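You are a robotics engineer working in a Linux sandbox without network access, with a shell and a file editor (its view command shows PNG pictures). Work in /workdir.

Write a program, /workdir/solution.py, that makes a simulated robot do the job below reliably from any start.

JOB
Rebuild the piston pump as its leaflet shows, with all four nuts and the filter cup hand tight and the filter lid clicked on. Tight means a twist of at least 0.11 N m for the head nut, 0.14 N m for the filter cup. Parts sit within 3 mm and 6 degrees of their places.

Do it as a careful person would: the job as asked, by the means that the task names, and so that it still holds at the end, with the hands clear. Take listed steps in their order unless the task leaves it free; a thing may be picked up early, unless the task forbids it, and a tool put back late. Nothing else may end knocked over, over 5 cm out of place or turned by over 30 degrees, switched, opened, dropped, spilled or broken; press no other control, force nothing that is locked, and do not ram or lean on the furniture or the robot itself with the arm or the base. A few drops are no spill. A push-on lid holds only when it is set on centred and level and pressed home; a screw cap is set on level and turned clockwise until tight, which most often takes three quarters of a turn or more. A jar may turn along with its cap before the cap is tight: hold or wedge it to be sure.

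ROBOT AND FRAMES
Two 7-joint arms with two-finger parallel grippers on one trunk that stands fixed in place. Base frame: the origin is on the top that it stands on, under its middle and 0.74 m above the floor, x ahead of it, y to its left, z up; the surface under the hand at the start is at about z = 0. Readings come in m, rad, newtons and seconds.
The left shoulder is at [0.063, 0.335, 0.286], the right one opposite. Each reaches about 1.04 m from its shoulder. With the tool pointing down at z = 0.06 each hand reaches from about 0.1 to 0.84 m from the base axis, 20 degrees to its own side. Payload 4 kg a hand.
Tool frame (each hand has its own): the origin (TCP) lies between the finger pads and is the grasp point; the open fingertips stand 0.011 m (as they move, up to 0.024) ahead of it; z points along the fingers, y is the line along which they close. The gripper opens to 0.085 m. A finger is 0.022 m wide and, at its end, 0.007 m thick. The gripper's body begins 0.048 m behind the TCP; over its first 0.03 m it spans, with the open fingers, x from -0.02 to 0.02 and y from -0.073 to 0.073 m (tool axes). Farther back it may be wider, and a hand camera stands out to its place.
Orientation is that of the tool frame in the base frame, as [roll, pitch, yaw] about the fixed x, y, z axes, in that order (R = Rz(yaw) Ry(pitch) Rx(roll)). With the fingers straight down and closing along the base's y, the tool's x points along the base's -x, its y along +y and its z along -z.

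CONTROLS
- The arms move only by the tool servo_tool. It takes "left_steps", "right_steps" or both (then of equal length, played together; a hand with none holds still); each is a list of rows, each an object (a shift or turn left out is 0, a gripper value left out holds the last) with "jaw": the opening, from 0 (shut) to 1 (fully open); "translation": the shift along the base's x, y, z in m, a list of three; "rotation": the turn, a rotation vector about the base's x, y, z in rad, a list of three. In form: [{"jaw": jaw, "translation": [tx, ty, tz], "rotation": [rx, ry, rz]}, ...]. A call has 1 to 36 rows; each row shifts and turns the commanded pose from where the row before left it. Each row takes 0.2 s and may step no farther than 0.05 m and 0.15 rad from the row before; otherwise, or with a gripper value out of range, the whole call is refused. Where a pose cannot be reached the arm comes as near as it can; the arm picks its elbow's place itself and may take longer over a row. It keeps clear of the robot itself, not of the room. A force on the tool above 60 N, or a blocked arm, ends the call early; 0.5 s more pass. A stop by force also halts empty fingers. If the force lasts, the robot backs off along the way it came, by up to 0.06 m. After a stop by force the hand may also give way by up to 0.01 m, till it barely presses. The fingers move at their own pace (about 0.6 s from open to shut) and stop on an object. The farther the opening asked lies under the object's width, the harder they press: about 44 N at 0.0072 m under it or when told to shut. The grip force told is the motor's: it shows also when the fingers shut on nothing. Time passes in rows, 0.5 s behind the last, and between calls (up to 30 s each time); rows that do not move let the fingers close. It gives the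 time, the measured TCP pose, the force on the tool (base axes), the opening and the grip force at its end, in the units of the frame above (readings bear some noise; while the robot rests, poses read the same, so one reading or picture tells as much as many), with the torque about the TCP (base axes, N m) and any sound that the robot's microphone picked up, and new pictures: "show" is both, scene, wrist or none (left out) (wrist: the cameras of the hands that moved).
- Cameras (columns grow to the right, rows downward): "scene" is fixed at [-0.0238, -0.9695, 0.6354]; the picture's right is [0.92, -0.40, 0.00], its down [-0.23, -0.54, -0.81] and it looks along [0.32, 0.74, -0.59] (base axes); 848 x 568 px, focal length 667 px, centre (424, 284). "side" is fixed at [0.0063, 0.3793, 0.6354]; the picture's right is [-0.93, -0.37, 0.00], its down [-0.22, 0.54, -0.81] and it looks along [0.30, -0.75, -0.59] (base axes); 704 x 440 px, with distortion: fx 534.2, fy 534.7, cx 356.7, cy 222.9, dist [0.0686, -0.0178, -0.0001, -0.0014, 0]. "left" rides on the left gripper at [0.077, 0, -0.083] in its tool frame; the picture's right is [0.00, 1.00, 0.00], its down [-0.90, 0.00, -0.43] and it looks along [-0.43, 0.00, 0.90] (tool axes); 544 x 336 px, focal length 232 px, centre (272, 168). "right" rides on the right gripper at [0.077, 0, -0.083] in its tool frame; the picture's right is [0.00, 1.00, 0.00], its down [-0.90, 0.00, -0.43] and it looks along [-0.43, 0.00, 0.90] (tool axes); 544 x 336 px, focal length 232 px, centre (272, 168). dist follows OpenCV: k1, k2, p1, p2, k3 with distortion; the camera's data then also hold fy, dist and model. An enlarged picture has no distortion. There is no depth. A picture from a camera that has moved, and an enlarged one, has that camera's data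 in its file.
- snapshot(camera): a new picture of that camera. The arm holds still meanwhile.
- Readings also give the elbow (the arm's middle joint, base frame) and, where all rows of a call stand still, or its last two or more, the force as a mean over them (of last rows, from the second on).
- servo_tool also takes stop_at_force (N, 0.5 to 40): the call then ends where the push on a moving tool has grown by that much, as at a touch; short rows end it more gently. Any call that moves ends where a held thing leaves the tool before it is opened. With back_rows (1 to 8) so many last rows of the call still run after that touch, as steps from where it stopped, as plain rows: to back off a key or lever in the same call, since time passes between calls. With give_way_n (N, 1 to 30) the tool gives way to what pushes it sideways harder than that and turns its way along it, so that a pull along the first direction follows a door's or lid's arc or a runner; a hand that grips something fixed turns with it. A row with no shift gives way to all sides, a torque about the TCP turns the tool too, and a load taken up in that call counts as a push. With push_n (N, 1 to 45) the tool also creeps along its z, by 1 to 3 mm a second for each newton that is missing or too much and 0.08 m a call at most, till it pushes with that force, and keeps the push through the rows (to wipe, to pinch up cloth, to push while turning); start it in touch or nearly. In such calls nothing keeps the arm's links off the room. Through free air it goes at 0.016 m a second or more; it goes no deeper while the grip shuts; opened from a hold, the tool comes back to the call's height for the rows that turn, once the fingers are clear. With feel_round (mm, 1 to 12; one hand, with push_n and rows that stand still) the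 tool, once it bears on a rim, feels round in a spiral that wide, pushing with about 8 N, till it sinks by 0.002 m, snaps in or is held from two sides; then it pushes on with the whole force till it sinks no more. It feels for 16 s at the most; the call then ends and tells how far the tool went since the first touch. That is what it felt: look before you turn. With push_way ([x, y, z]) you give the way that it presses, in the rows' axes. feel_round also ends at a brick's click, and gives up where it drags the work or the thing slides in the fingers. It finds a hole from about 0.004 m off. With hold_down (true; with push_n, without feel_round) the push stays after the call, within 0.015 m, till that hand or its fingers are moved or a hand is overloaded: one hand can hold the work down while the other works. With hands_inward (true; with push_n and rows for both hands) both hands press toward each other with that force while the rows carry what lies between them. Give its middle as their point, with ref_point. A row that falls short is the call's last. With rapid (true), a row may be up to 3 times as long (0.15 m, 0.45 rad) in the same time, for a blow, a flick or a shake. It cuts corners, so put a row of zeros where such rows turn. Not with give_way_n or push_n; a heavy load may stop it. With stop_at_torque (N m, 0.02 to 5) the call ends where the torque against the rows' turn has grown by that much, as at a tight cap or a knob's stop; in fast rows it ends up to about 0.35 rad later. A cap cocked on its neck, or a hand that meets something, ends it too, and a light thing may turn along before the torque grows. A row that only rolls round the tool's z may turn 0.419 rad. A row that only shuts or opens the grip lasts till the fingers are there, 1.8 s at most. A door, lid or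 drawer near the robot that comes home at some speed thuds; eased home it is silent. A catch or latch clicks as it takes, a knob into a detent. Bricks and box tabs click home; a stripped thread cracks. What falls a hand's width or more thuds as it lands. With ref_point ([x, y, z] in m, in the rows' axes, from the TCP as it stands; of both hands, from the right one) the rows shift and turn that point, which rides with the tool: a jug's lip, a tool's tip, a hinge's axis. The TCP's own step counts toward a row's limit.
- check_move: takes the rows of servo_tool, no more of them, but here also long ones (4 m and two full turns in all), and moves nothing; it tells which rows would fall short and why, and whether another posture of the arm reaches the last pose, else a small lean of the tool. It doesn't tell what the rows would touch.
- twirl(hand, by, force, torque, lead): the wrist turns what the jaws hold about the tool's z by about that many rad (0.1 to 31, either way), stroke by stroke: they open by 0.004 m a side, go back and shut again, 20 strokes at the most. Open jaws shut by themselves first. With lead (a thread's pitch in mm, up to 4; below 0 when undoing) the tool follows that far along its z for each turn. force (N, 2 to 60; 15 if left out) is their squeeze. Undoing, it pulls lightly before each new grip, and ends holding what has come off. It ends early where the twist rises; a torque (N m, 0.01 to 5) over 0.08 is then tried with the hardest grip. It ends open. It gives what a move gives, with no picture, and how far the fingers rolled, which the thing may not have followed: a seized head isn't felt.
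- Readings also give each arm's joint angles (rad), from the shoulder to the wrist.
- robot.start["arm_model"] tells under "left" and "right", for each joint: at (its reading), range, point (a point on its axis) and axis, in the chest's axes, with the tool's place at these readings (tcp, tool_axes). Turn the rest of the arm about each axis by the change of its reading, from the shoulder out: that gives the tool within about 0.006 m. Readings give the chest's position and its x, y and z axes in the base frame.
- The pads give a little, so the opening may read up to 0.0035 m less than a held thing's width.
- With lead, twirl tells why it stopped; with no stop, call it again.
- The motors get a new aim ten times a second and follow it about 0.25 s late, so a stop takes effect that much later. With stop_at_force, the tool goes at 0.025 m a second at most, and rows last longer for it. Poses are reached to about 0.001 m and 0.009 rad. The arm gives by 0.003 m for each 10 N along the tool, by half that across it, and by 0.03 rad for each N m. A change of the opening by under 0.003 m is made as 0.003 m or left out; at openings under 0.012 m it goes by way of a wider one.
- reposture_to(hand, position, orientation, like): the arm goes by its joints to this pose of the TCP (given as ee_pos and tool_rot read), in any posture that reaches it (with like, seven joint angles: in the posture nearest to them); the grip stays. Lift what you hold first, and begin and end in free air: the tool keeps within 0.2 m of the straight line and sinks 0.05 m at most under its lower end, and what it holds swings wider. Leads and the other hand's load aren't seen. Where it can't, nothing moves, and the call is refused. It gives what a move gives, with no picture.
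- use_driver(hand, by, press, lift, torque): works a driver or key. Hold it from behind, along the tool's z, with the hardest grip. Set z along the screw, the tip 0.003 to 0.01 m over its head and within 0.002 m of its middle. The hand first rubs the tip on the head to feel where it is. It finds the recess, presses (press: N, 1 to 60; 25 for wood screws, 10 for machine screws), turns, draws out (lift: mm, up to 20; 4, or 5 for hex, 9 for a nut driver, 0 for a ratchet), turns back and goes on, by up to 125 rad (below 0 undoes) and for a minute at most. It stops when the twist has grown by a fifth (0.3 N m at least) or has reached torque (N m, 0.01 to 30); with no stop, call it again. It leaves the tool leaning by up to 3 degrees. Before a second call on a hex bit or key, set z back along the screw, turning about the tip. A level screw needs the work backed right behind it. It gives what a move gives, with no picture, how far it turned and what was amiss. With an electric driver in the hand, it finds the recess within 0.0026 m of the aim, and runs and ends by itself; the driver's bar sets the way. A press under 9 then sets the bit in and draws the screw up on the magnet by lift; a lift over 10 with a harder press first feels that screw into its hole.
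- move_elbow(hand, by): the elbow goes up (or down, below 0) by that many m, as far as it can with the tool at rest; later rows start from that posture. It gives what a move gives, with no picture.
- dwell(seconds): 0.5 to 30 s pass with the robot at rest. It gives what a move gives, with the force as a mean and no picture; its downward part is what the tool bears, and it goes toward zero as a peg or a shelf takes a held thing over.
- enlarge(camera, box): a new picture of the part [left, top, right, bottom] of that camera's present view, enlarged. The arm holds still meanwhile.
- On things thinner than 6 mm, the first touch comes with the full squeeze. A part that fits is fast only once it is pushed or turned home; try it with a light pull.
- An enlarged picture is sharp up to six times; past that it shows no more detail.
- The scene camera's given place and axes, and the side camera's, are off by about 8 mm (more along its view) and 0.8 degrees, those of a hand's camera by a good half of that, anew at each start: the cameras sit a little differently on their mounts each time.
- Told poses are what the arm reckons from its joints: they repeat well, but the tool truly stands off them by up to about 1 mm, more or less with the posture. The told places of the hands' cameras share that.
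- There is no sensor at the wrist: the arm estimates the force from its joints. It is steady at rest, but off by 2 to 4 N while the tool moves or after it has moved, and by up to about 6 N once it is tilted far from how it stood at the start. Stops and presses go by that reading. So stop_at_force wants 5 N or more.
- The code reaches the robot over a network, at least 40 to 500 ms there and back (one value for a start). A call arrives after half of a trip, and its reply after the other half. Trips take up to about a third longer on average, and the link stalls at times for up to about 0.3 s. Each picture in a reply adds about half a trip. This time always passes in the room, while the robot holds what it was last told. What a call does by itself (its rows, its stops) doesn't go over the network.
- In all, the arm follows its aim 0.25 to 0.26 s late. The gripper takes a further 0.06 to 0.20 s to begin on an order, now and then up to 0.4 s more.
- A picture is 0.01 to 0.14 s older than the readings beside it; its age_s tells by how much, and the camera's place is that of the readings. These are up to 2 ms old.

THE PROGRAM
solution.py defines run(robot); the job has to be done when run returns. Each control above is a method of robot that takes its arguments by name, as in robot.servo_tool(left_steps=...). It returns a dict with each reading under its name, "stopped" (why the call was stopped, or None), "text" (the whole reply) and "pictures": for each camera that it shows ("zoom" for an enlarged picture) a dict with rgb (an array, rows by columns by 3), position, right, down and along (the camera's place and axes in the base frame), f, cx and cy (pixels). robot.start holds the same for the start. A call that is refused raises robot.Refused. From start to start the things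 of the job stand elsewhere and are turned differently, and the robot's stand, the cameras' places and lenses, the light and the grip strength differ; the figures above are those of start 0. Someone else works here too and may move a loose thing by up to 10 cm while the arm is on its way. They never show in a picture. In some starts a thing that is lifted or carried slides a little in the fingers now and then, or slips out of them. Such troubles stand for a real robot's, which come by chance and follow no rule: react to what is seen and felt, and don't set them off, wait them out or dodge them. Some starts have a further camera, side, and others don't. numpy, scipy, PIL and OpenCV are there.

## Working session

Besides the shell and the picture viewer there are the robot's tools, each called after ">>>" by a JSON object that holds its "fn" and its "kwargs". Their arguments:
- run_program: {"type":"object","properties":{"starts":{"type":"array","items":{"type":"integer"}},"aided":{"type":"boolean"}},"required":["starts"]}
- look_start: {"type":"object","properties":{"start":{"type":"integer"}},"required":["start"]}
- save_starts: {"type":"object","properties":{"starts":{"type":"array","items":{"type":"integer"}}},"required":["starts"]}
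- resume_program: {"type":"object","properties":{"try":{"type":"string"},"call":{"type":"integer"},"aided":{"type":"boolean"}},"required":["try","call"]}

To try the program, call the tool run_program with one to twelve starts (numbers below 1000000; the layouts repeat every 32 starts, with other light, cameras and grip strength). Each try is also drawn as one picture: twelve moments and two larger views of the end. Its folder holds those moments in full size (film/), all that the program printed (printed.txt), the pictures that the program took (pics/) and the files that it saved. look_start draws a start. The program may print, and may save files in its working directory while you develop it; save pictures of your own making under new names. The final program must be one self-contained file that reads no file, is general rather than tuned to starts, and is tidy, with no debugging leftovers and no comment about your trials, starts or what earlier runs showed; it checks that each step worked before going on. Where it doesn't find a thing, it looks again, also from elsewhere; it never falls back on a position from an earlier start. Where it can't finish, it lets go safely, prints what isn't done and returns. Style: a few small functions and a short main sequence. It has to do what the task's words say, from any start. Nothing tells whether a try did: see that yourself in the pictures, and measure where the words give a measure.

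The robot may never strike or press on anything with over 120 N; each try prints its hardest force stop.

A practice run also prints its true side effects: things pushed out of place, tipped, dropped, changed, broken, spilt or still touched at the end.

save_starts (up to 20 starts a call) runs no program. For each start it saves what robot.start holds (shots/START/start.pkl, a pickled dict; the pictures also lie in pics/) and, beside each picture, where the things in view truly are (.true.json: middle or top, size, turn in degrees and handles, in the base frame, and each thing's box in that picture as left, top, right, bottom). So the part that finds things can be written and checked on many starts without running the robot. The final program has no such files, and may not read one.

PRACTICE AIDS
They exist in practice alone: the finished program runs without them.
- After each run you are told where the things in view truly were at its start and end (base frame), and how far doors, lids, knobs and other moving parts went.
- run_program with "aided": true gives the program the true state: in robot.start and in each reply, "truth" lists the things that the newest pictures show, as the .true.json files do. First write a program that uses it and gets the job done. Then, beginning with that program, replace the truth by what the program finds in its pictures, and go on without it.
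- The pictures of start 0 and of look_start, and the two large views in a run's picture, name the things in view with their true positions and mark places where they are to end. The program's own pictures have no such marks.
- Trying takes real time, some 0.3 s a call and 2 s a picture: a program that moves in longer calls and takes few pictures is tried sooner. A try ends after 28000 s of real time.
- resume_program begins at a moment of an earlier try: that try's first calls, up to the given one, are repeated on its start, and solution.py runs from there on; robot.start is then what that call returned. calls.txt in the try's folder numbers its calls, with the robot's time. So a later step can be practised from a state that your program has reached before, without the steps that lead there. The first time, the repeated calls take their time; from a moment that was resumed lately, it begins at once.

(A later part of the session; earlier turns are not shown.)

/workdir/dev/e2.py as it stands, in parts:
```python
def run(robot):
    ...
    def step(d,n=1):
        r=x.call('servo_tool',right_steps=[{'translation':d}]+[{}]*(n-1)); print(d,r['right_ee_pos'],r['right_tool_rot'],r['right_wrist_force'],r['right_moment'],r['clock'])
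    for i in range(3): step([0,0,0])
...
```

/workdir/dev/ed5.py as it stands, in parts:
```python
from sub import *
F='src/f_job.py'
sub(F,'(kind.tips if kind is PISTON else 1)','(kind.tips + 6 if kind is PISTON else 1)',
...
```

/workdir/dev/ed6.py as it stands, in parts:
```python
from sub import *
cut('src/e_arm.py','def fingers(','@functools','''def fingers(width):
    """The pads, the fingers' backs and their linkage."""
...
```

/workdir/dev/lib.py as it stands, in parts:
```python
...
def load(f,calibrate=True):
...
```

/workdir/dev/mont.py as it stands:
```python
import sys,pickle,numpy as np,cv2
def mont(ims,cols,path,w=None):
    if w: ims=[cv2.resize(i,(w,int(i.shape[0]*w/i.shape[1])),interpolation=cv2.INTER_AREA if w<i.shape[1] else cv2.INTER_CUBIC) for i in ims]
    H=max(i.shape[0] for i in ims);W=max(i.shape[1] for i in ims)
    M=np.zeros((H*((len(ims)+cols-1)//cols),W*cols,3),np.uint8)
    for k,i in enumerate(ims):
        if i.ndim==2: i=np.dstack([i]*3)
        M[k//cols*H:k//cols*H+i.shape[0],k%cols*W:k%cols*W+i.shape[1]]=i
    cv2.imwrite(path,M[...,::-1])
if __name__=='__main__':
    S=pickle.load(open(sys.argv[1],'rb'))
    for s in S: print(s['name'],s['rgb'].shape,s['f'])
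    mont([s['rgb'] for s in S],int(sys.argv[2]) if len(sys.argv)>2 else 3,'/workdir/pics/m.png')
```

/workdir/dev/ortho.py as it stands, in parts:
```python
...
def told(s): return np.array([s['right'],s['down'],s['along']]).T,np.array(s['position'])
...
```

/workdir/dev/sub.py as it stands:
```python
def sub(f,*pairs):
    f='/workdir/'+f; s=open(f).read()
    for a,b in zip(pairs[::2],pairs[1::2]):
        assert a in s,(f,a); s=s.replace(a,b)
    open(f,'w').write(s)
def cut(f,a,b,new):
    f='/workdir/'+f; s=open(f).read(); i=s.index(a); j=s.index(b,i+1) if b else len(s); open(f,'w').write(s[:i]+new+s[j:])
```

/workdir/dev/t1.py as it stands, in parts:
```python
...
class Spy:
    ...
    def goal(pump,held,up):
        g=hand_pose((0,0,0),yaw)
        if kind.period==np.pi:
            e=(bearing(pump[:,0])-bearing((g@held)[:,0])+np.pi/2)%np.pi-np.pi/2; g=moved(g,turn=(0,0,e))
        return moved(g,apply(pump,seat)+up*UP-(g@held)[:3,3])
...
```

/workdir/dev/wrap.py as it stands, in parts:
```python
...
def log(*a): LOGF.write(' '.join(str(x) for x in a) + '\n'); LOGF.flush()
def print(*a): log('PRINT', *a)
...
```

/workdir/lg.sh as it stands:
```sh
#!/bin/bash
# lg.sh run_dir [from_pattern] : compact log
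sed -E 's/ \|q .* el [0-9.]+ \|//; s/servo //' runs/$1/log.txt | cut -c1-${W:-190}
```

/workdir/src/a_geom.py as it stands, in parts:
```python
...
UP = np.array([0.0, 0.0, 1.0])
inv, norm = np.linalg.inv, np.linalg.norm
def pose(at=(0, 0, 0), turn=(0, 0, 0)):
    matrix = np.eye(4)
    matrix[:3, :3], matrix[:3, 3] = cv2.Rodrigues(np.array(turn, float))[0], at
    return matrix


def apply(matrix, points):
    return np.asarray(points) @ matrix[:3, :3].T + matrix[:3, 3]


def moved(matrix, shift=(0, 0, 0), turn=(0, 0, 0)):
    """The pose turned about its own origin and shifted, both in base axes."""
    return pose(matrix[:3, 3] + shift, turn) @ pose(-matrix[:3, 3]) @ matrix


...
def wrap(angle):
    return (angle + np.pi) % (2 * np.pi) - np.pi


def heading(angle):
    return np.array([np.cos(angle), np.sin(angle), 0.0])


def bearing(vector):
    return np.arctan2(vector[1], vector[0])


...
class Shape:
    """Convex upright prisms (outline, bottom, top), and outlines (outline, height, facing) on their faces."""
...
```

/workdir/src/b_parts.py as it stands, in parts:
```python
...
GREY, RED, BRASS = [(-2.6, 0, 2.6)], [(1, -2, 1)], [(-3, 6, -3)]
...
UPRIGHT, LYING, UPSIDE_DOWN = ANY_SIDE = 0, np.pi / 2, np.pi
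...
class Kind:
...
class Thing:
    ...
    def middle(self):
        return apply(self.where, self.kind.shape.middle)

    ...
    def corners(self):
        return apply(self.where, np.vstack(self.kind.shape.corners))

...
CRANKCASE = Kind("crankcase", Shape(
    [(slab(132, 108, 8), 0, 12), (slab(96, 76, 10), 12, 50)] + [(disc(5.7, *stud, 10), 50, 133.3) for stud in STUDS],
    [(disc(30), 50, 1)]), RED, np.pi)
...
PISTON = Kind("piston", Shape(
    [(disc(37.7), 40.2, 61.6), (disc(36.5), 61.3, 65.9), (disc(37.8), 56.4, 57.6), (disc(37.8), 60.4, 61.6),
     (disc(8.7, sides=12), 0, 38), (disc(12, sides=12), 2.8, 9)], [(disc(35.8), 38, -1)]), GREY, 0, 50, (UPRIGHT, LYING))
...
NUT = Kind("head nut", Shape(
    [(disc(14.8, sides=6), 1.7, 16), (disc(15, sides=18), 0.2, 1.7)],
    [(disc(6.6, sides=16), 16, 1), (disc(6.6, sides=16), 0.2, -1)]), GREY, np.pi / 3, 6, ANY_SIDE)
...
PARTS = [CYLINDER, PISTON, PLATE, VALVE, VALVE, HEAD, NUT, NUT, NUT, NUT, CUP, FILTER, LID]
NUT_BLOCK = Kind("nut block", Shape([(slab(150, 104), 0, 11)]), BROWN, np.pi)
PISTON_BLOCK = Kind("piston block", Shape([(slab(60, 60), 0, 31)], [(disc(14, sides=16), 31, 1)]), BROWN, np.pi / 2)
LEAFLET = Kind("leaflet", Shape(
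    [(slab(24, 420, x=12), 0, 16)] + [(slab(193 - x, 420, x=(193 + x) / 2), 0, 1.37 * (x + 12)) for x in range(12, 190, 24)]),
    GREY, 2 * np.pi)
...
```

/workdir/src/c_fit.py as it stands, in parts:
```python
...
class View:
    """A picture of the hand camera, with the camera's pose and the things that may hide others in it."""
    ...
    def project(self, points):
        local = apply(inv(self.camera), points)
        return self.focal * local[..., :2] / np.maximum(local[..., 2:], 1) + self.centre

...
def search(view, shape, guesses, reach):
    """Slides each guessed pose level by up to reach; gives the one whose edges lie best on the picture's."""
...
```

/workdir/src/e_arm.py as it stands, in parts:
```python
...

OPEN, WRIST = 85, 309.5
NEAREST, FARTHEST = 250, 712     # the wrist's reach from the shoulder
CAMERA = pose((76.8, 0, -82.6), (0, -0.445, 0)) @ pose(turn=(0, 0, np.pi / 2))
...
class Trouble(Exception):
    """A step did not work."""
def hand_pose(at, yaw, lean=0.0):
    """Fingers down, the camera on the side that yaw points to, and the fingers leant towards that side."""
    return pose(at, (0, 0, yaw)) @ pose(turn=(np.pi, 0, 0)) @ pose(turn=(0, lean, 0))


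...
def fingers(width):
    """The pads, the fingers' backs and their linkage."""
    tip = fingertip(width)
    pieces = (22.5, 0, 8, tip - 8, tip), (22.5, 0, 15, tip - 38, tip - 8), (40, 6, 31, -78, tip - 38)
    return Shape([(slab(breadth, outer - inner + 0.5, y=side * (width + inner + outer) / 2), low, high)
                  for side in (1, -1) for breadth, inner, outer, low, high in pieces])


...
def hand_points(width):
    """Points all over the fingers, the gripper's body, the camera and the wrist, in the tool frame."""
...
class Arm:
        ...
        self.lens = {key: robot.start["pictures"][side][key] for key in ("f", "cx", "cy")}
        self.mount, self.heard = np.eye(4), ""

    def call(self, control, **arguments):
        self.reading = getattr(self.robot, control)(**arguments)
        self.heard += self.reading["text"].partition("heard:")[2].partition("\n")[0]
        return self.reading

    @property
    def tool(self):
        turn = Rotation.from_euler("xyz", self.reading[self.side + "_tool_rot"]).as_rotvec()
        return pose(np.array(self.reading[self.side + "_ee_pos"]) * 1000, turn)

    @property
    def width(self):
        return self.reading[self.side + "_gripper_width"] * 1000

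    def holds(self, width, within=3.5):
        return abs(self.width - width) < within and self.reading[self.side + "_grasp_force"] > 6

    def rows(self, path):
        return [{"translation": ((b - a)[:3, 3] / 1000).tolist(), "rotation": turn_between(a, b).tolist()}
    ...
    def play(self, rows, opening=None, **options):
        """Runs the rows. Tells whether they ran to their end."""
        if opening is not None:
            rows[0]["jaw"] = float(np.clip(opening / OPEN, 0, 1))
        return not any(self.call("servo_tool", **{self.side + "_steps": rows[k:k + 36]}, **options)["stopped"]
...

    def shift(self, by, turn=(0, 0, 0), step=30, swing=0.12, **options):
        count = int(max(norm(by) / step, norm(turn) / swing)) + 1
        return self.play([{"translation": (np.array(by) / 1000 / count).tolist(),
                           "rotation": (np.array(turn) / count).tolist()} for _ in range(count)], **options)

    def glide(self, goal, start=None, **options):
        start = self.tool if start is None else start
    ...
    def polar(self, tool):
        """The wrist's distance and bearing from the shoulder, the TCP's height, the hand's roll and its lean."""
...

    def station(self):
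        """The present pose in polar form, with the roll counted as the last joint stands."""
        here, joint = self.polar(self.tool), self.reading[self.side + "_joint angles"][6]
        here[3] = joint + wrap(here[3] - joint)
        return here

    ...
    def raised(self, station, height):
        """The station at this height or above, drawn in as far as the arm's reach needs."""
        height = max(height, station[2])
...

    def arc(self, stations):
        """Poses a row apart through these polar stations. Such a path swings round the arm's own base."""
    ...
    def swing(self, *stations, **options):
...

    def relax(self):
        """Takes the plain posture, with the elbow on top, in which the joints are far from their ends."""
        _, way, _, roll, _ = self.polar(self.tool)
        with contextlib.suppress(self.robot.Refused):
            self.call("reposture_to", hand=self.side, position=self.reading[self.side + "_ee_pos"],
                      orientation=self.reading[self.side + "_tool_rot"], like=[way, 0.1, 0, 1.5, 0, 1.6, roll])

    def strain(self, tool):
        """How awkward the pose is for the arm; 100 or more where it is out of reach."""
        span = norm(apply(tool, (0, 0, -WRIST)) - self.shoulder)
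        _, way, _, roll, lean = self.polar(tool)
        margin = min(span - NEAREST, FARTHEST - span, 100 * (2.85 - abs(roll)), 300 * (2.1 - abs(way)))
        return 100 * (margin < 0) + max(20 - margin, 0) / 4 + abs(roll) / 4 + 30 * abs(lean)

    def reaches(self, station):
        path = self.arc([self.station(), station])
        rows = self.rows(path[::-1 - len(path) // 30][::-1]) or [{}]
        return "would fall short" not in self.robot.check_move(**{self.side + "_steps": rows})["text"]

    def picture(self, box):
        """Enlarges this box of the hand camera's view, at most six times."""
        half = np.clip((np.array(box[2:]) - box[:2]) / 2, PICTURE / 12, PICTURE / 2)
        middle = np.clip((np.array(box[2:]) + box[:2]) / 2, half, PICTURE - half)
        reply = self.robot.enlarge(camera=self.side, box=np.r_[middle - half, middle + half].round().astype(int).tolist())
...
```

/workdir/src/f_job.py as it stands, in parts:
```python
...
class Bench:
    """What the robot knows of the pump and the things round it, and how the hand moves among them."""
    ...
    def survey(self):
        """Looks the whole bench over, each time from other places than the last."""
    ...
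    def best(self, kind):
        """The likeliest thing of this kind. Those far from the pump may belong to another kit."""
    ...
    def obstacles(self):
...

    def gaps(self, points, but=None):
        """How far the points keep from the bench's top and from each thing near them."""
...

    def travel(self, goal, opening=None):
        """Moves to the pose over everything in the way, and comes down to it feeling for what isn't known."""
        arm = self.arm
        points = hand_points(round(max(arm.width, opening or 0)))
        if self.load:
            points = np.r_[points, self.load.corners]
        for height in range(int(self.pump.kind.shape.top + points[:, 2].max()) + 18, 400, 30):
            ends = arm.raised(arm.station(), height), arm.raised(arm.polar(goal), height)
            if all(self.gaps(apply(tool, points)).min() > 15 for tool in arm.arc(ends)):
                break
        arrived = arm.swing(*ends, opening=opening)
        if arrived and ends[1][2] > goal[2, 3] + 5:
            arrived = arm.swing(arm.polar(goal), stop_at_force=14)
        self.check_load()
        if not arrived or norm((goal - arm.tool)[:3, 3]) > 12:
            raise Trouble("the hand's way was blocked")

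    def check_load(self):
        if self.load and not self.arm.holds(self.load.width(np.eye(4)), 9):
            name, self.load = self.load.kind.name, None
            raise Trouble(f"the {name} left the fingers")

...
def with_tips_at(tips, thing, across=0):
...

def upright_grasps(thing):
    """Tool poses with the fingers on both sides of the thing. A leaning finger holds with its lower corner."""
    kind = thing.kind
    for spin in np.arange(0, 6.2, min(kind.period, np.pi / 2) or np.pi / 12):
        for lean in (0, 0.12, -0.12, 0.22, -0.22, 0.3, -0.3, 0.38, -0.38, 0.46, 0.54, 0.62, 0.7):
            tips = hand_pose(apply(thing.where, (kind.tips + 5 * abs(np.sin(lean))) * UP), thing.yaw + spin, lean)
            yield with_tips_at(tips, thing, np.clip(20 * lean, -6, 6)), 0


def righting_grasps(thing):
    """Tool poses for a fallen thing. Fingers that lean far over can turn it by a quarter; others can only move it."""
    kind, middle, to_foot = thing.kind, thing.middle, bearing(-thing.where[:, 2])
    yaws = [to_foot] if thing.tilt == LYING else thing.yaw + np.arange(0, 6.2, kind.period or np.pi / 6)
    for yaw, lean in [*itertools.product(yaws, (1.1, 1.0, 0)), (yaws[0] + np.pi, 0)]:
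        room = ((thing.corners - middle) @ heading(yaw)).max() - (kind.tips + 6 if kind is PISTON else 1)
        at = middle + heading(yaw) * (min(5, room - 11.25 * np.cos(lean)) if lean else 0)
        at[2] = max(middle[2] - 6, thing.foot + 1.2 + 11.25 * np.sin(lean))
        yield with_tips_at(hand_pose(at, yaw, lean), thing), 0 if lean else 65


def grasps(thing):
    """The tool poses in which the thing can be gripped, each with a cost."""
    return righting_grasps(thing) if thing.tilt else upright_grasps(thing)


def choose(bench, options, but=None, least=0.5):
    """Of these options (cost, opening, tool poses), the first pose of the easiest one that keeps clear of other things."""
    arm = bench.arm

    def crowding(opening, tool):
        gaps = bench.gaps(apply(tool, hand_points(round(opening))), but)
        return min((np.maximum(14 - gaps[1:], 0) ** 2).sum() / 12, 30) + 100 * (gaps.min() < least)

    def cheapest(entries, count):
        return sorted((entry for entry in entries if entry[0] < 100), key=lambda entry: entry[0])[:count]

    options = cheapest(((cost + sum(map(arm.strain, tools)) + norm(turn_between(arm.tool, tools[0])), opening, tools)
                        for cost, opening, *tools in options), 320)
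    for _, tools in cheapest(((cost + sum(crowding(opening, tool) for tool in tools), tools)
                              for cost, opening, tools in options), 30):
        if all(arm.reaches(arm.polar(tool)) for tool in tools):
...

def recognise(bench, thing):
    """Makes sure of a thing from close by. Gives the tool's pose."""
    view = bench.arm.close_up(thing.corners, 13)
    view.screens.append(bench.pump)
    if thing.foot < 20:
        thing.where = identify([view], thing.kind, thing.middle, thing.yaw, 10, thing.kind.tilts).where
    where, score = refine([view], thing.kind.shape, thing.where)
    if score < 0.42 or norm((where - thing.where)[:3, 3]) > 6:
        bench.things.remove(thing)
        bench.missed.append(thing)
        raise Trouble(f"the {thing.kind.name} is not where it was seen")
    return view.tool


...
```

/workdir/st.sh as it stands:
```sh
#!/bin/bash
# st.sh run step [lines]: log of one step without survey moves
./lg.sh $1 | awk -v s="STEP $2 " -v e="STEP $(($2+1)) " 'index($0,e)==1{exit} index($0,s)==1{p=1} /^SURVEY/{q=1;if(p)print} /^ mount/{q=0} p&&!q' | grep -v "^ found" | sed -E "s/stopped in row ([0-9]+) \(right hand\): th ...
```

View /workdir/runs/033_start91/film.png

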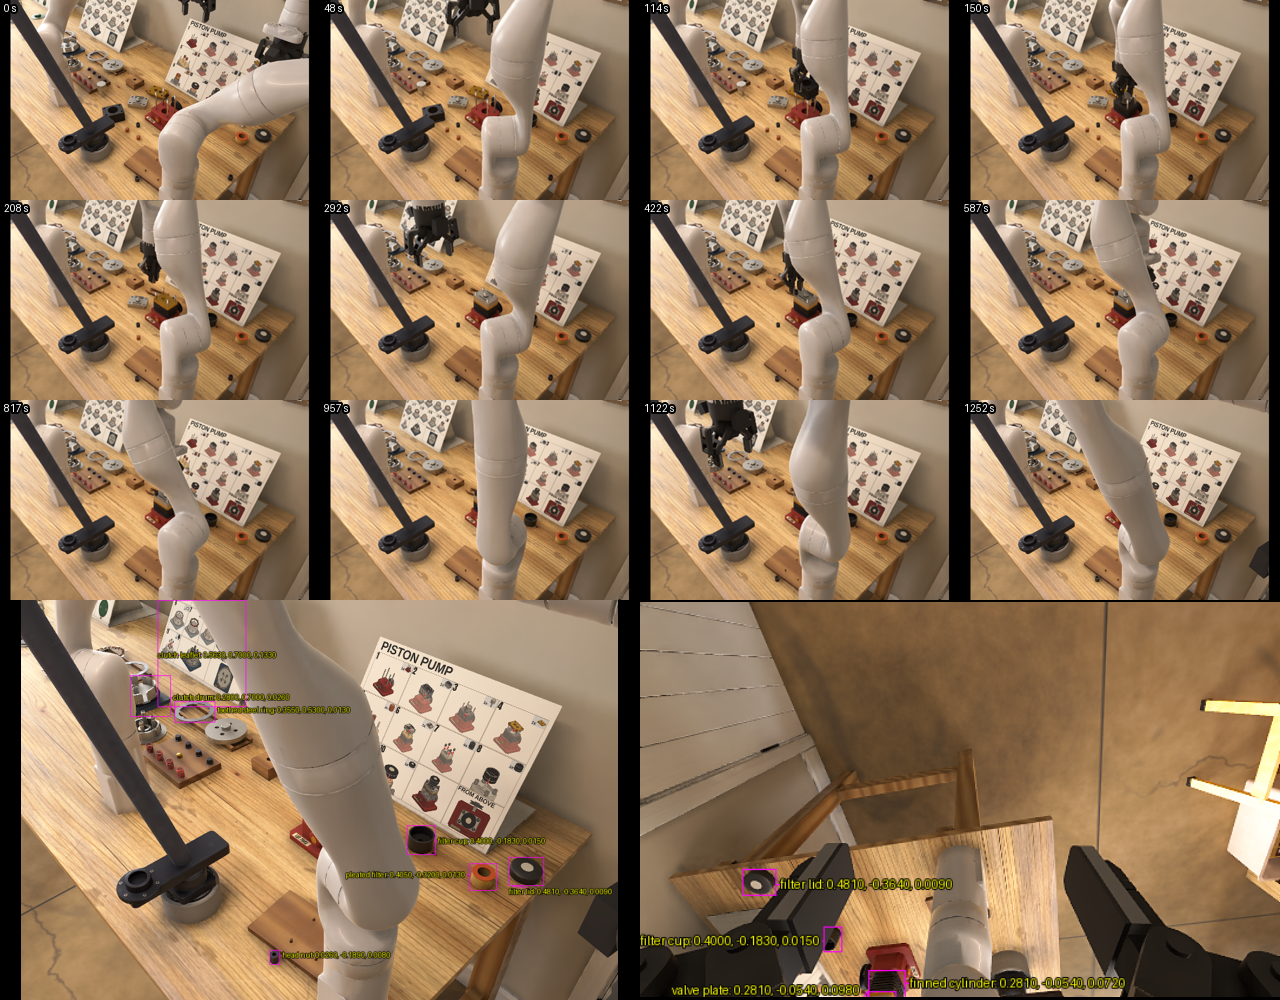

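```bash
cd /workdir && W=230 ./st.sh 033_start97 6 8 | cut -c1-200; awk '/^STEP 6/{p=1} p' runs/033_start97/log.txt | head -36 | grep "#" | sed -E 's/F \[.*\|q/|q/' | cut -c1-250; grep -l move_elbow -r dev runs/*/solution.py 2>/dev/null | head
```

```text
STEP 6 head nut call 183 real 421
 #185 266.6 36 [ 175.1 -438.1 172.5] F [0.2, 1.6, -0.1] Mz 0.02 w 25.5 0.0
 #186 267.5 2 [ 158.1 -410.7 170.6] F [0.9, 0.9, -0.1] Mz -0.03 w 25.5 0.1
 #187 271.3 2 sf14 [ 157.3 -410.9 92.4] F [0.8, 1.6, 0.1] Mz 0.22 w 25.5 0.1
 fit hover head nut [ 150.13 -410.9 -0.2 ] yaw -2.5 tilt [0. 0.] moved [-0.65 -0.05 -0. ] score 0.77 SIDE 0 ['0.77', '0.13', '0.47']
 fit 53 recognise [ 150. -410.93 2.03] yaw -2.9 tilt [0. 0.] score 0.82 
 #190 279.5 33 [ 145.5 -419.4 176.6] F [2.7, -1.8, -1.6] Mz 0.33 w 25.5 0.0
 #191 283.5 2 sf14 [ 143.5 -420.2 91.1] F [2.8, -0.8, -0.9] Mz 0.32 w 25.5 0.0
  #185 266.6 servo 36  [ 175.1 -438.1  172.5] |q [ 0.29  0.22  0.64  2.33  0.19  1.05 -2.64] el 0.6961 |
  #186 267.5 servo 2  [ 158.1 -410.7  170.6] |q [ 0.27  0.24  0.67  2.34  0.09  1.1  -2.76] el 0.6928 |
  #187 271.3 servo 2 {'stop_at_force': 14} [ 157.3 -410.9   92.4] |q [ 0.15  0.51  0.6   2.44 -0.06  0.76 -2.61] el 0.6512 |
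  #190 279.5 servo 33  [ 145.5 -419.4  176.6] |q [-1.    0.34  0.83  2.41  2.71 -1.26  0.05] el 0.6809 |
  #191 283.5 servo 2 {'stop_at_force': 14} [ 143.5 -420.2   91.1] |q [-1.15  0.65  0.7   2.48  2.48 -1.01  0.36] el 0.6181 |
  #194 293.6 servo 34  [ 155.5 -411.6  177.1] |q [-0.53  0.14 -0.19  2.34  0.18  1.11 -2.97] el 0.7029 |
  #195 297.5 servo 2 {'stop_at_force': 14} [ 156.3 -412.1   92.1] |q [-0.47  0.41 -0.12  2.46  0.26  0.73 -3.07] el 0.6721 |
  #198 306.0 servo 34  [ 144.5 -420.   178.1] |q [-1.54  0.27  0.16  2.39  2.79 -1.17 -0.18] el 0.6921 |
  #199 310.1 servo 2 {'stop_at_force': 14} [ 143.8 -419.8   90.2] |q [-1.56  0.57  0.13  2.47  2.66 -0.83  0.01] el 0.6389 |
  #202 318.6 servo 34  [ 155.8 -412.1  176.9] |q [-0.5   0.14 -0.15  2.35  0.17  1.1  -2.96] el 0.7031 |
  #203 322.6 servo 2 {'stop_at_force': 14} [ 155.9 -412.3   92.2] |q [-0.46  0.41 -0.1   2.46  0.25  0.73 -3.06] el 0.6718 |
  #206 331.1 servo 34  [ 144.  -420.   177.9] |q [-1.39  0.27  0.35  2.4   2.77 -1.19 -0.12] el 0.691 |
  #207 335.1 servo 2 {'stop_at_force': 14} [ 143.7 -419.2   90.4] |q [-1.46  0.58  0.27  2.48  2.6  -0.86  0.1 ] el 0.6379 |
  #210 337.1 servo 2  [ 145.8 -421.3   55.4] |q [-1.49  0.71  0.22  2.48  2.51 -0.74  0.21] el 0.604 |
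  #211 338.9 servo 6 {'stop_at_force': 8} [ 145.5 -421.4   30.6] |q [-1.52  0.81  0.18  2.48  2.44 -0.66  0.28] el 0.5769 |
  #212 340.3 servo 2  [ 145.5 -421.4   30.7] |q [-1.52  0.81  0.18  2.48  2.44 -0.66  0.28] el 0.5769 |
  #213 341.5 servo 3  [ 145.4 -421.7   71.3] |q [-1.47  0.65  0.26  2.48  2.54 -0.8   0.17] el 0.6198 |
  #215 345.5 servo 16  [ 310.  -235.7  189.5] |q [-0.58  0.27 -0.21  2.33  2.41 -0.99 -0.66] el 0.6918 |
  #216 346.5 servo 1 {'stop_at_force': 14} [ 310.4 -235.6  183.7] |q [-0.57  0.27 -0.22  2.33  2.41 -0.96 -0.65] el 0.6909 |
  #219 347.9 servo 2  [ 311.4 -187.2  183.5] |q [-0.46  0.27 -0.28  2.36  2.3  -0.88 -0.71] el 0.692 |
  #220 349.0 servo 1 {'stop_at_force': 10} [ 310.9 -186.7  168.8] |q [-0.46  0.32 -0.29  2.38  2.27 -0.83 -0.66] el 0.686 |
dev/t3main.py
runs/017_start15/solution.py
```

```bash
cd /workdir && python - <<'E'
import pickle,glob,numpy as np
f=sorted(glob.glob('shots/*/start.pkl'))[0]
S=pickle.load(open(f,'rb'))
import pprint
pprint.pprint(S['arm_model']['right'],width=200)
E
grep -h "move_e\|elbow" dev/*.py | head
```

```text
{'at': [-0.29653, 0.30665, 0.42132, 1.61129, -0.13003, 1.2514, -2.40035],
 'axis': [[0.0, 0.0, 1.0], [0.2923, 0.9563, 0.0], [-0.2887, 0.0882, -0.9534], [0.6395, 0.7588, -0.1234], [-0.7002, 0.6412, 0.3138], [0.6753, 0.7376, -0.0003], [0.0, 0.0004, 1.0]],
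 'point': [[0.06, -0.33, -0.1283], [0.0584, -0.3351, 0.0], [0.1173, -0.3598, 0.2006], [0.1821, -0.3735, 0.4004], [0.3321, -0.5023, 0.3342], [0.4064, -0.5701, 0.3009], [0.4065, -0.5701, 0.1335]],
 'range': [[-3.05433, 3.05433], [-2.19911, 2.19911], [-3.05433, 3.05433], [0.03491, 2.53073], [-3.05433, 3.05433], [-2.04204, 2.04204], [-3.05433, 3.05433]],
 'slides': [False, False, False, False, False, False, False],
 'tcp': [0.4065, -0.5701, -0.0086],
 'tool_axes': [[-1.0, 0.0002, 0.0], [0.0002, 1.0, -0.0004], [0.0, -0.0004, -1.0]]}
                log('  #%d'%s.n,r['clock'],n,len(k.get('right_steps',[])),o,np.array(r['right_ee_pos'])*1e3,'F',r['right_wrist_force'],'M',r['right_moment'],'q',r['right_joint angles'],'el',r['right_elbow'],'w',r['right_gripper_width'],r['right_grasp_force'],extra)
    arm.play(roll(2.4,0.41)); true(); arm.call('dwell',seconds=3); arm.shift((0,0,30)); arm.shift((0,0,-30)); arm.call('move_elbow',hand='right',by=0.3); true()
    arm.play(roll(-4.8,0.41)); true(); arm.call('move_elbow',hand='right',by=0.3); true()
                log('  #%d' % s.n, r['clock'], n[:5], len(k.get('right_steps', [])), o or '', np.array(r['right_ee_pos']) * 1e3, 'F', r['right_wrist_force'], 'Mz', r['right_moment'][2], 'w', '%.1f' % (r['right_gripper_width'] * 1e3), r['right_grasp_force'], '|q', np.array(r['right_joint angles']), 'el', r['right_elbow'][2], '|', *extra)
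```

```bash
cd /workdir && grep -B1 -A1 "move_e" runs/017_start15/log.txt runs/017_start15/printed.txt | cut -c1-330 | head -20; cat > dev/h.py <<'E'
from lib import *
KK = {k.name: k for k in PARTS + [NUT_BLOCK, PISTON_BLOCK, LEAFLET]}
def state(run,i):
    S=pickle.load(open('/workdir/runs/%s/state%d.pkl'%(run,i),'rb'))
    arm=Arm.__new__(Arm); arm.side='right'; arm.mount,arm.shoulder,arm.lens=S['mount'],S['shoulder'],S['lens']
    arm.reading={'right_tool_rot':[np.pi,0,0],'right_ee_pos':[.35,-.2,.3],'right_gripper_width':.03,'right_joint angles':[0,0,0,1.5,0,1.5,0]}
    arm.reaches=lambda *a:True
    b=Bench(arm); b.pump=Thing(replace(CRANKCASE,shape=Shape(*S['pump'][:2])),S['pump'][2]); b.things=[Thing(KK[n],w,s) for n,w,s in S['things'] if n in KK]
    return b
E
cd dev && python - <<'E'
from h import *
b=state('033_start91',9); t=b.best(NUT); print(t.middle,b.arm.shoulder)
for o in b.obstacles():
    if norm((o.middle-t.middle)[:2])<200: print(o.kind.name,o.middle,o.score)
R=[]
for tool,c in grasps(t):
    s=b.arm.strain(tool)
    if s<100:
        p=b.arm.polar(tool); R.append((s,p,b.gaps(apply(tool,hand_points(25)),t)))
R.sort(key=lambda r:r[0])
for r in R[:25]: print('%.1f'%r[0],*r[1:])
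E
```

```text
runs/017_start15/log.txt-  #40 90.2 servo_tool 2 {} [ 330.  -105.1  200.9] F [-0.5, 0.6, -1.2] M [0.1, -0.22, -0.04] q [-0.213, 0.93, -1.698, 1.936, 0.925, 1.454, 1.37] el [0.383, -0.4129, 0.5421] w 0.0851 0.0 []
runs/017_start15/log.txt:  #41 93.1 move_elbow 0 {'hand': 'right', 'by': 0.3} [ 329.6 -105.5  201. ] F [1.4, 1.3, -1.4] M [-0.08, -0.19, -0.17] q [0.15, 0.305, -0.677, 1.95, 0.227, 0.965, 2.159] el [0.1818, -0.318, 0.6879] w 0.0851 0.1 ['right hand out of reach, approached as far as the arm can: row 1']
runs/017_start15/log.txt-     true-told [ 0.36 -0.94 -0.13] roll 2.4020421892554866
--
runs/017_start15/log.txt-     true-told [ 0.33 -0.62 -0.27] roll -2.398049267400932
runs/017_start15/log.txt:  #45 100.8 move_elbow 0 {'hand': 'right', 'by': 0.3} [ 329.7 -105.7  201. ] F [2.1, 2.3, -2.0] M [-0.28, 0.09, -0.13] q [1.311, 0.274, 0.777, 1.986, -0.236, 0.972, -2.121] el [0.0969, -0.2181, 0.6899] w 0.0851 0.1 ['right hand out of reach, approached as far as the arm can: row 1']
runs/017_start15/log.txt-     true-told [ 0.53 -0.91 -0.19] roll -2.392623864500837
[323.08 -35.95   7.39] [  60.2 -330.1  286. ]
filter cup [ 400.05 -183.91   15.  ] 0.6723513253777011
head nut [323.08 -35.95   7.39] 0.6530380117765588
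head nut [336.47 -59.47   7.79] 0.3173592619655554
crankcase [280.64 -55.19  51.66] 1.0
pulley [280.57 -55.31  31.  ] 1.0
0.2 [394.5    0.84  25.25  -0.84   0.  ] [  1.79  58.37 -10.21  -6.57]
0.6 [394.5    0.84  25.25   2.3    0.  ] [  1.79 104.06 -10.21  -6.57]
30.4 [294.23   1.63  23.56  -1.63   1.  ] [  1.42 132.44  50.51  -1.24 -18.59   2.67]
33.4 [295.51   1.68  22.05  -1.68   1.1 ] [  1.38 132.46  39.57 -12.69 -18.29   0.32]
```

```bash
cd /workdir/dev && python - <<'E'
from h import *
b=state('033_start91',9); t=[t for t in b.things if t.kind is NUT and t.middle[0]<40][0]; print(t.middle,b.arm.shoulder)
for o in b.obstacles():
    if norm((o.middle-t.middle)[:2])<200: print(o.kind.name,o.middle,o.score,o.yaw)
R=[]
for tool,c in grasps(t):
    s=b.arm.strain(tool)
    if s<100:
        p=b.arm.polar(tool); R.append((s,p,b.gaps(apply(tool,hand_points(25)),t)))
R.sort(key=lambda r:r[0])
for r in R[:25]: print('%.1f'%r[0],*r[1:])
E
cd ..; python - <<'E'
import cv2
a=cv2.imread('/workdir/runs/033_start91/film/00_0s.png'); print(a.shape)
cv2.imwrite('/tmp/m.jpg',a)
E
```

```text
[  25.38 -188.54    7.79] [  60.2 -330.1  286. ]
head nut [  25.38 -188.54    7.79] 0.6334952578336692 -0.22476696440278907
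nut block [  90.34 -183.01    5.5 ] 0.54704707263769 1.687110991595151
camera pole [-11.18   0.   111.92] 1.0 0.0
12.4 [263.76   1.84  32.08   0.03  -0.38] [ 6.12 -4.88 -0.67]
17.7 [274.8    1.28  31.96   2.68   0.54] [ 6.05 -3.9  44.95 95.3  85.36]
18.2 [253.83   1.32  32.1    2.64   0.46] [  6.09  -4.03  48.36 107.17]
20.9 [295.2    1.25  31.65   2.72   0.62] [ 6.02 -3.75 34.48 84.01 76.91]
24.0 [314.77   1.22  31.17   2.74   0.7 ] [ 5.98 -3.58 30.16 70.2  68.62]
(400, 640, 3)
```

View /tmp/m.jpg

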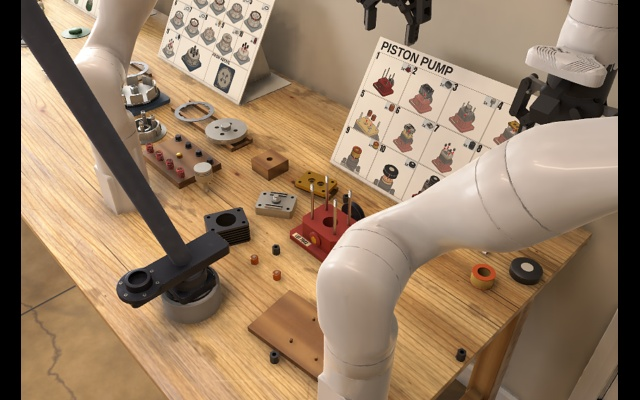

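```bash
cd /workdir && grep "found piston\|PRINT\|mount" runs/033_start101/log.txt | cut -c1-200 | head -12; cd dev; cat > f2.py <<'E'
from h import *
def surveyed(run,n,step):
    b=state(run,step); D=pickle.load(open('/workdir/runs/%s/survey%d.pkl'%(run,n),'rb'))
    V=[View(s,D['mount']) for s in D['shots']]
    for v in V: v.tool=v.told@inv(CAMERA); v.screens.append(Thing(Kind('f',fingers(85),GREY),v.tool))
    b.wanted=PARTS[step:]; b.sweep=lambda *a:V; b.calibrated=True; b.survey(); return b,V
if __name__=='__main__':
    b,V=surveyed('033_start101',2,1); t=b.best(PISTON); print(t.middle,t.yaw,t.tilt,bearing(-t.where[:,2]))
    for o in b.obstacles():
        if norm((o.middle-t.middle)[:2])<200: print(o.kind.name,o.middle,o.score,o.yaw)
    for tool,c in grasps(t): print(c,b.arm.strain(tool),b.arm.polar(tool),b.gaps(apply(tool,hand_points(50)),t))
    v=max(V,key=lambda v:-norm(v.project(t.middle)-v.centre)); cv2.imwrite('/tmp/m.jpg',v.rgb[...,::-1])
E
python f2.py
```

```text
 mount [-0.52 -0.13 -8.36] [-4.29 10.9  -1.96] pump [ 330.13 -205.57    0.  ] yaw 89.9 tilt [0. 0.]
 found piston 0.46@227,-152,50 0.44@535,354,19(L)
 found piston block 0.63@396,56,16
PRINT Trouble: the piston is not where it was seen.
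 mount [-0.52 -0.13 -8.36] [-4.29 10.9  -1.96] pump [ 330.43 -205.39   -0.  ] yaw 90.0 tilt [0. 0.]
 found piston 0.46@252,-93,19(L)
 found piston block
PRINT Trouble: the hand finds no way to the place.
 mount [-0.52 -0.13 -8.36] [-4.29 10.9  -1.96] pump [ 330.47 -205.24   -0.  ] yaw 89.9 tilt [0. 0.]
 found piston 0.49@252,-93,19(L) 0.43@285,359,62 0.43@263,358,62
 found piston block 0.73@396,56,16
PRINT Trouble: the hand finds no way to the place.
[251.75 -92.72  18.9 ] 2.7603293295091165 1.5707963267948966 -1.9520596508755736
head nut [307.52 -76.96   7.79] 0.8018983385134629 0.6377036383686228
valve plate [372.84 -34.08  15.5 ] 0.7908591165854565 1.5748414819995165
head nut [ 247.55 -265.32    7.79] 0.7812470229433512 -0.08052093051779662
cylinder head [160.46  -0.59  10.59] 0.7152571271642532 2.2746703887307143
disc valve [222.48 -87.8    7.39] 0.6990767396099093 -0.0012922853996222736
filter cup [ 156.26 -148.23   15.  ] 0.6796118150015199 -0.007203759631623531
piston [251.75 -92.72  18.9 ] 0.4603084637712749 2.7603293295091165
head nut [ 392.94 -205.36   18.89] 0.32277940522323517 1.5727994711158721
piston [ 380.54 -192.5    50.3 ] 0.3129127277921738 0.0003659425496758132
head nut [ 378.71 -203.02   19.29] 0.3055685944355217 0.02478396664552025
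disc valve [408.3  -12.13  19.  ] 0.2701153671353478 -1.5203976980613807
piston [ 376.94 -205.39   18.9 ] 0.2591972534739269 1.5844312761711603
crankcase [ 330.43 -205.39   37.5 ] 1.0 1.5713719572457436
pulley [ 330.43 -205.39   31.  ] 1.0 1.5713719572457436
0 142.32256397118147 [604.72   1.04  23.07  -2.99   1.1 ] [  3.65 127.84  -1.06  10.26  16.5    7.85  47.13  56.22  81.15  41.03]
0 139.2240198017687 [589.36   1.04  25.02  -2.99   1.  ] [  4.35 131.99  -1.05  13.76  16.73   8.08  58.75  71.75  40.95]
65 5.548201372486596 [304.87   0.89  35.33  -2.84   0.  ] [ 14.6   17.87  42.03  32.6    0.4   43.09 117.1   21.28  42.33]
65 0.07452488248173927 [304.87   0.89  35.33   0.3    0.  ] [ 14.6   17.87  42.03  32.6    0.4   43.09 117.1   21.28  45.2 ][ WARN:0@40.719] global loadsave.cpp:1063 imwrite_ Unsupported depth image for selected encoder is fallbacked to CV_8U.
```

View /tmp/m.jpg

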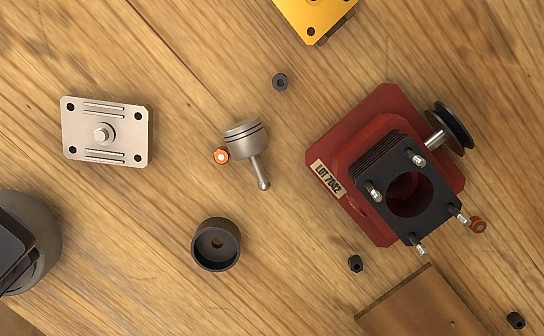

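```bash
cd /workdir && cp -r src src_033 && cd dev && python - <<'E'
from sub import *
sub('src/e_arm.py',
'OPEN, WRIST = 85, 309.5\n','OPEN, WRIST, FOREARM, UPPER_ARM = 85, 309.5, 314, 421\n',
'''        count = int(max(norm(by) / step, norm(turn) / swing)) + 1
        return self.play([{"translation": (np.array(by) / 1000 / count).tolist(),
                           "rotation": (np.array(turn) / count).tolist()} for _ in range(count)], **options)
''','''        count = int(max(norm(by) / step, norm(turn) / swing)) + 1
        shifts = np.diff(np.linspace(0, by, count + 1).round(1), axis=0) / 1000       # rows resolve 0.1 mm
        return self.play([{"translation": shift.tolist(), "rotation": (np.array(turn) / count).tolist()}
                          for shift in shifts], **options)
''',
'''    @property
    def width(self):''','''    @property
    def joints(self):
        return self.reading[self.side + "_joint angles"]

    @property
    def width(self):''',
'''        here, joint = self.polar(self.tool), self.reading[self.side + "_joint angles"][6]
        here[3] = joint + wrap(here[3] - joint)
''','''        here, joint = self.polar(self.tool), self.joints[6] + self.joints[4] * (self.joints[5] < 0)
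        here[3] = joint + wrap(here[3] - joint)
''')
cut('src/e_arm.py','    def relax(self):','    def reaches(self','''    def relax(self):
        """Where the joints have strayed towards their ends, rises and takes the plain posture, with the elbow on top."""
        flipped = abs(self.joints[4]) > 2
        if flipped or abs(self.joints[2]) > 1:
            self.swing(self.raised(self.station(), 360 if flipped else 230))
            _, way, _, roll, _ = self.polar(self.tool)
            with contextlib.suppress(self.robot.Refused):
                self.call("reposture_to", hand=self.side, position=self.reading[self.side + "_ee_pos"],
                          orientation=self.reading[self.side + "_tool_rot"], like=[way, 0.1, 0, 1.5, 0, 1.6, roll])

    def strain(self, tool):
        """How awkward the pose is for the arm; infinite where it is out of reach."""
        out = apply(tool, (0, 0, -WRIST)) - self.shoulder
        span, (radius, way, _, roll, lean) = norm(out), self.polar(tool)
        margin = min(span - NEAREST, FARTHEST - span, 100 * (2.85 - abs(roll)), 300 * (2.1 - abs(way)))
        if margin < 0:
            return np.inf
        pitch = np.arctan2(radius, out[2]) + np.arccos((span ** 2 + FOREARM ** 2 - UPPER_ARM ** 2) / (2 * span * FOREARM))
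        forearm = (np.sin(pitch) * heading(way) + np.cos(pitch) * UP) @ tool[:3, :3]
        last_joint = bearing(forearm)
        return max(20 - margin, 0) / 4 + abs(roll) / 4 + 30 * abs(lean) + 20 * max(abs(last_joint) - 2.6, 0)

''')
E
python - <<'E'
import re,glob,numpy as np
Q=[]
for f in glob.glob('/workdir/runs/033_*/log.txt'):
    if '97' in f: continue
    for l in open(f):
        m=re.search(r'servo (\d+) .*\|q \[(.*?)\]',l)
        if m: Q.append([float(x) for x in m[2].split()])
Q=np.array(Q); print(len(Q))
for k in (0,2,4,6): print(k+1,np.percentile(abs(Q[:,k]),[50,75,90,97,99,100]))
print('q6',np.percentile(Q[:,5],[0,0.5,1,3,10,50]))
E
```

```text
4561
1 [0.81 1.22 1.53 1.75 1.87 3.06]
3 [0.48  0.88  1.24  1.59  1.804 2.17 ]
5 [0.19 0.45 0.68 0.89 0.98 1.45]
7 [1.84 2.34 2.56 2.69 2.79 3.07]
q6 [0.13 0.24 0.31 0.45 0.67 0.86]
```

```bash
cd /workdir/dev && python - <<'E'
from sub import *
sub('src/e_arm.py',
'''        if flipped or abs(self.joints[2]) > 1:
''','''        strayed = flipped or abs(self.joints[2]) > 1.1
        if strayed:
''',
'''like=[way, 0.1, 0, 1.5, 0, 1.6, roll])
''','''like=[way, 0.1, 0, 1.5, 0, 1.6, roll])
        return strayed
''')
cut('src/f_job.py','    def travel(self, goal','    def check_load','''    def route(self, goal, opening):
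        """Polar stations that lead over everything in the way to above the pose. The hand rolls without lean."""
        arm = self.arm
        points = hand_points(round(max(arm.width, opening or 0)))
        if self.load:
            points = np.r_[points, self.load.corners]
        ends = [arm.station(), arm.polar(goal)]
        if abs(ends[1][3] - ends[0][3]) > 1.5:
            ends[1:1] = [end * (1, 1, 1, 1, 0) for end in ends]
        for height in range(int(self.pump.kind.shape.top + points[:, 2].max()) + 18, 400, 30):
            stations = [arm.raised(end, height) for end in ends]
            if all(self.gaps(apply(tool, points)).min() > 15 for tool in arm.arc(stations)):
                break
        return stations

    def travel(self, goal, opening=None):
        """Moves to above the pose, and comes down to it feeling for what isn't known."""
        arm = self.arm
        arm.relax()
        stations = self.route(goal, opening)
        arrived = arm.swing(*stations, opening=opening)
        if arrived and arm.relax():
            arrived = arm.swing(stations[-1])
        if arrived and stations[-1][2] > goal[2, 3] + 5:
            arrived = arm.swing(arm.polar(goal), stop_at_force=14)
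        self.check_load()
        if not arrived or norm((goal - arm.tool)[:3, 3]) > 12:
            raise Trouble("the hand's way was blocked")

''')
cut('src/f_job.py','def upright_grasps','def recognise','''def upright_grasps(thing):
    """Tool poses with the fingers on both sides of the thing. A leaning finger holds with its lower corner."""
    kind = thing.kind
    leans = (0.12, -0.12, 0.22, -0.22, 0.3, -0.3, 0.38, -0.38, 0.46, 0.54, 0.62, 0.7)
    holds = [(0, 0), (0, 6), (0, -6)] + [(lean, np.clip(20 * lean, -6, 6)) for lean in leans]
    for spin, (lean, across) in itertools.product(np.arange(0, 6.2, LYING if kind.period == np.pi else np.pi / 12), holds):
        tips = hand_pose(apply(thing.where, (kind.tips + 5 * abs(np.sin(lean))) * UP), thing.yaw + spin, lean)
        yield with_tips_at(tips, thing, across), abs(across) / 2 + 12 * (kind is NUT) * abs(np.sin(3 * spin))


def righting_grasps(thing):
    """Tool poses for a fallen thing. Fingers that lean over it can turn it by up to a quarter; others only move it."""
    kind, middle, tilt = thing.kind, thing.middle, thing.tilt
    if np.sin(tilt) > 0.1:
        yaws = [(bearing(-thing.where[:, 2]), 1), (bearing(thing.where[:, 2]), -1)]
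    else:
        yaws = [(thing.yaw + spin, 1) for spin in np.arange(0, 6.2, min(kind.period, LYING) or np.pi / 6)]
    for (yaw, way), lean, rise in itertools.product(yaws, (1.1, 1, 0.7, 0.35, 0), (-6, -2, 15)):
        turn = way * (tilt if tilt < 1.85 else tilt - LYING)
        turn *= -0.72 < lean - turn < 0.72
        down, tips = np.sin(turn) * heading(yaw) - np.cos(turn) * UP, hand_pose(middle + rise * UP, yaw, lean)
        tips = moved(tips, 5 * np.sin(lean) * heading(yaw))
        for floor, margin in (down, kind.tips + 6 if kind is PISTON and turn else 1), (-UP, 1.2):
            beyond = tips[:3, 3] @ floor + 11.25 * abs(tips[:3, 0] @ floor) - (thing.corners @ floor).max() + margin
            tips = moved(tips, -max(beyond, 0) * floor)
        if rise < 0 or thing.corners[:, 2].max() > middle[2] + rise + 10:
            yield with_tips_at(tips, thing), 6 + rise + (25 * abs(lean - turn) if turn else 100)


def grasps(thing):
    """The tool poses in which the thing can be gripped, each with a cost."""
    return righting_grasps(thing) if thing.tilt > 0.12 else upright_grasps(thing)


def choose(bench, options, but=None, least=1.2):
    """Of these options (cost, opening, tool poses), the first pose of the easiest one that keeps clear of other things."""
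    arm, roll = bench.arm, bench.arm.station()[3]

    def crowding(opening, tool):
        floor, *gaps = bench.gaps(apply(tool, hand_points(round(opening))), but)
        if floor < 0.5 or min(gaps, default=least) < least:
            return np.inf
        return min((np.maximum(14 - np.array(gaps), 0) ** 2).sum() / 12, 30) + 30 * max(1 - min(gaps, default=1), 0)

    def cheapest(entries, count):
        return sorted((entry for entry in entries if entry[0] < np.inf), key=lambda entry: entry[0])[:count]

    options = cheapest(((cost + sum(map(arm.strain, tools)) + abs(arm.polar(tools[0])[3] - roll), opening, tools)
                        for cost, opening, *tools in options if opening <= OPEN + 7), 320)
    for _, tools in cheapest(((cost + sum(crowding(opening, tool) for tool in tools), tools)
                              for cost, opening, tools in options), 30):
        if all(arm.reaches(arm.polar(tool)) for tool in tools):
            return tools[0]
    raise Trouble("the hand finds no way to the place")


''')
E
grep -n "tilt" ../src/*.py | grep -v "righting\|^../src/f_job.py:1[6-9]"
```

```text
../src/b_parts.py:16:    tilts: tuple = (UPRIGHT,)
../src/b_parts.py:18:    def resting(self, at, yaw, tilt=UPRIGHT):
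../src/b_parts.py:20:        turned = pose(turn=yaw * UP) @ pose(turn=(tilt, 0, 0))
../src/b_parts.py:48:    def tilt(self):
../src/d_find.py:26:def spots(views, kind, count, yaws, tilt=UPRIGHT):
../src/d_find.py:30:    plan = paint_map(views, kind.paint, 0.7 * np.ptp(outline[:, 1]) if tilt == LYING else top)
../src/d_find.py:44:def identify(views, kind, at, yaw, reach, tilts):
../src/d_find.py:46:    found = [Thing(kind, kind.resting(np.r_[at[:2], 0], yaw, tilts[0]), 0.0)]
../src/d_find.py:49:    for level, tilt in itertools.product(LEVELS if kind in PARTS else [0], tilts if views else []):
../src/d_find.py:51:        where, fine = kind.resting(np.r_[at[:2], level], yaw, tilt), np.arange(-4, 5) * 1.5 / kind.shape.radius
../src/d_find.py:52:        for turns in (np.arange(30) * np.pi / 15, fine) if tilt == LYING else [fine if kind.period else [0]]:
../src/d_find.py:56:        found.append(Thing(kind, where, score * (0.96 if tilt else 1)))
../src/d_find.py:63:    for kind, tilt in [(kind, tilt) for kind in dict.fromkeys(kinds) for tilt in kind.tilts[:2]]:
../src/d_find.py:65:        for x, y, yaw, strength in spots(views, kind, 10 + 3 * kinds.count(kind), yaws, tilt):
../src/d_find.py:66:            found.append(identify(views, kind, (x, y), yaw, 12, [tilt]))
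../src/d_find.py:67:            found[-1].score *= min(1, 0.5 + strength) * (0.87 if tilt else 1)
../src/f_job.py:226:        thing.where = identify([view], thing.kind, thing.middle, thing.yaw, 10, thing.kind.tilts).where
../src/f_job.py:287:    for tilt in np.array([0, 1, -1, 2]) * LYING:
../src/f_job.py:288:        if not -0.75 < wrap(upright + tilt) < 1.2 or (load.kind is PISTON and not tilt):
../src/f_job.py:291:            tool = hand_pose((0, 0, 0), yaw, wrap(upright + tilt))
../src/f_job.py:294:            if tilt:
```

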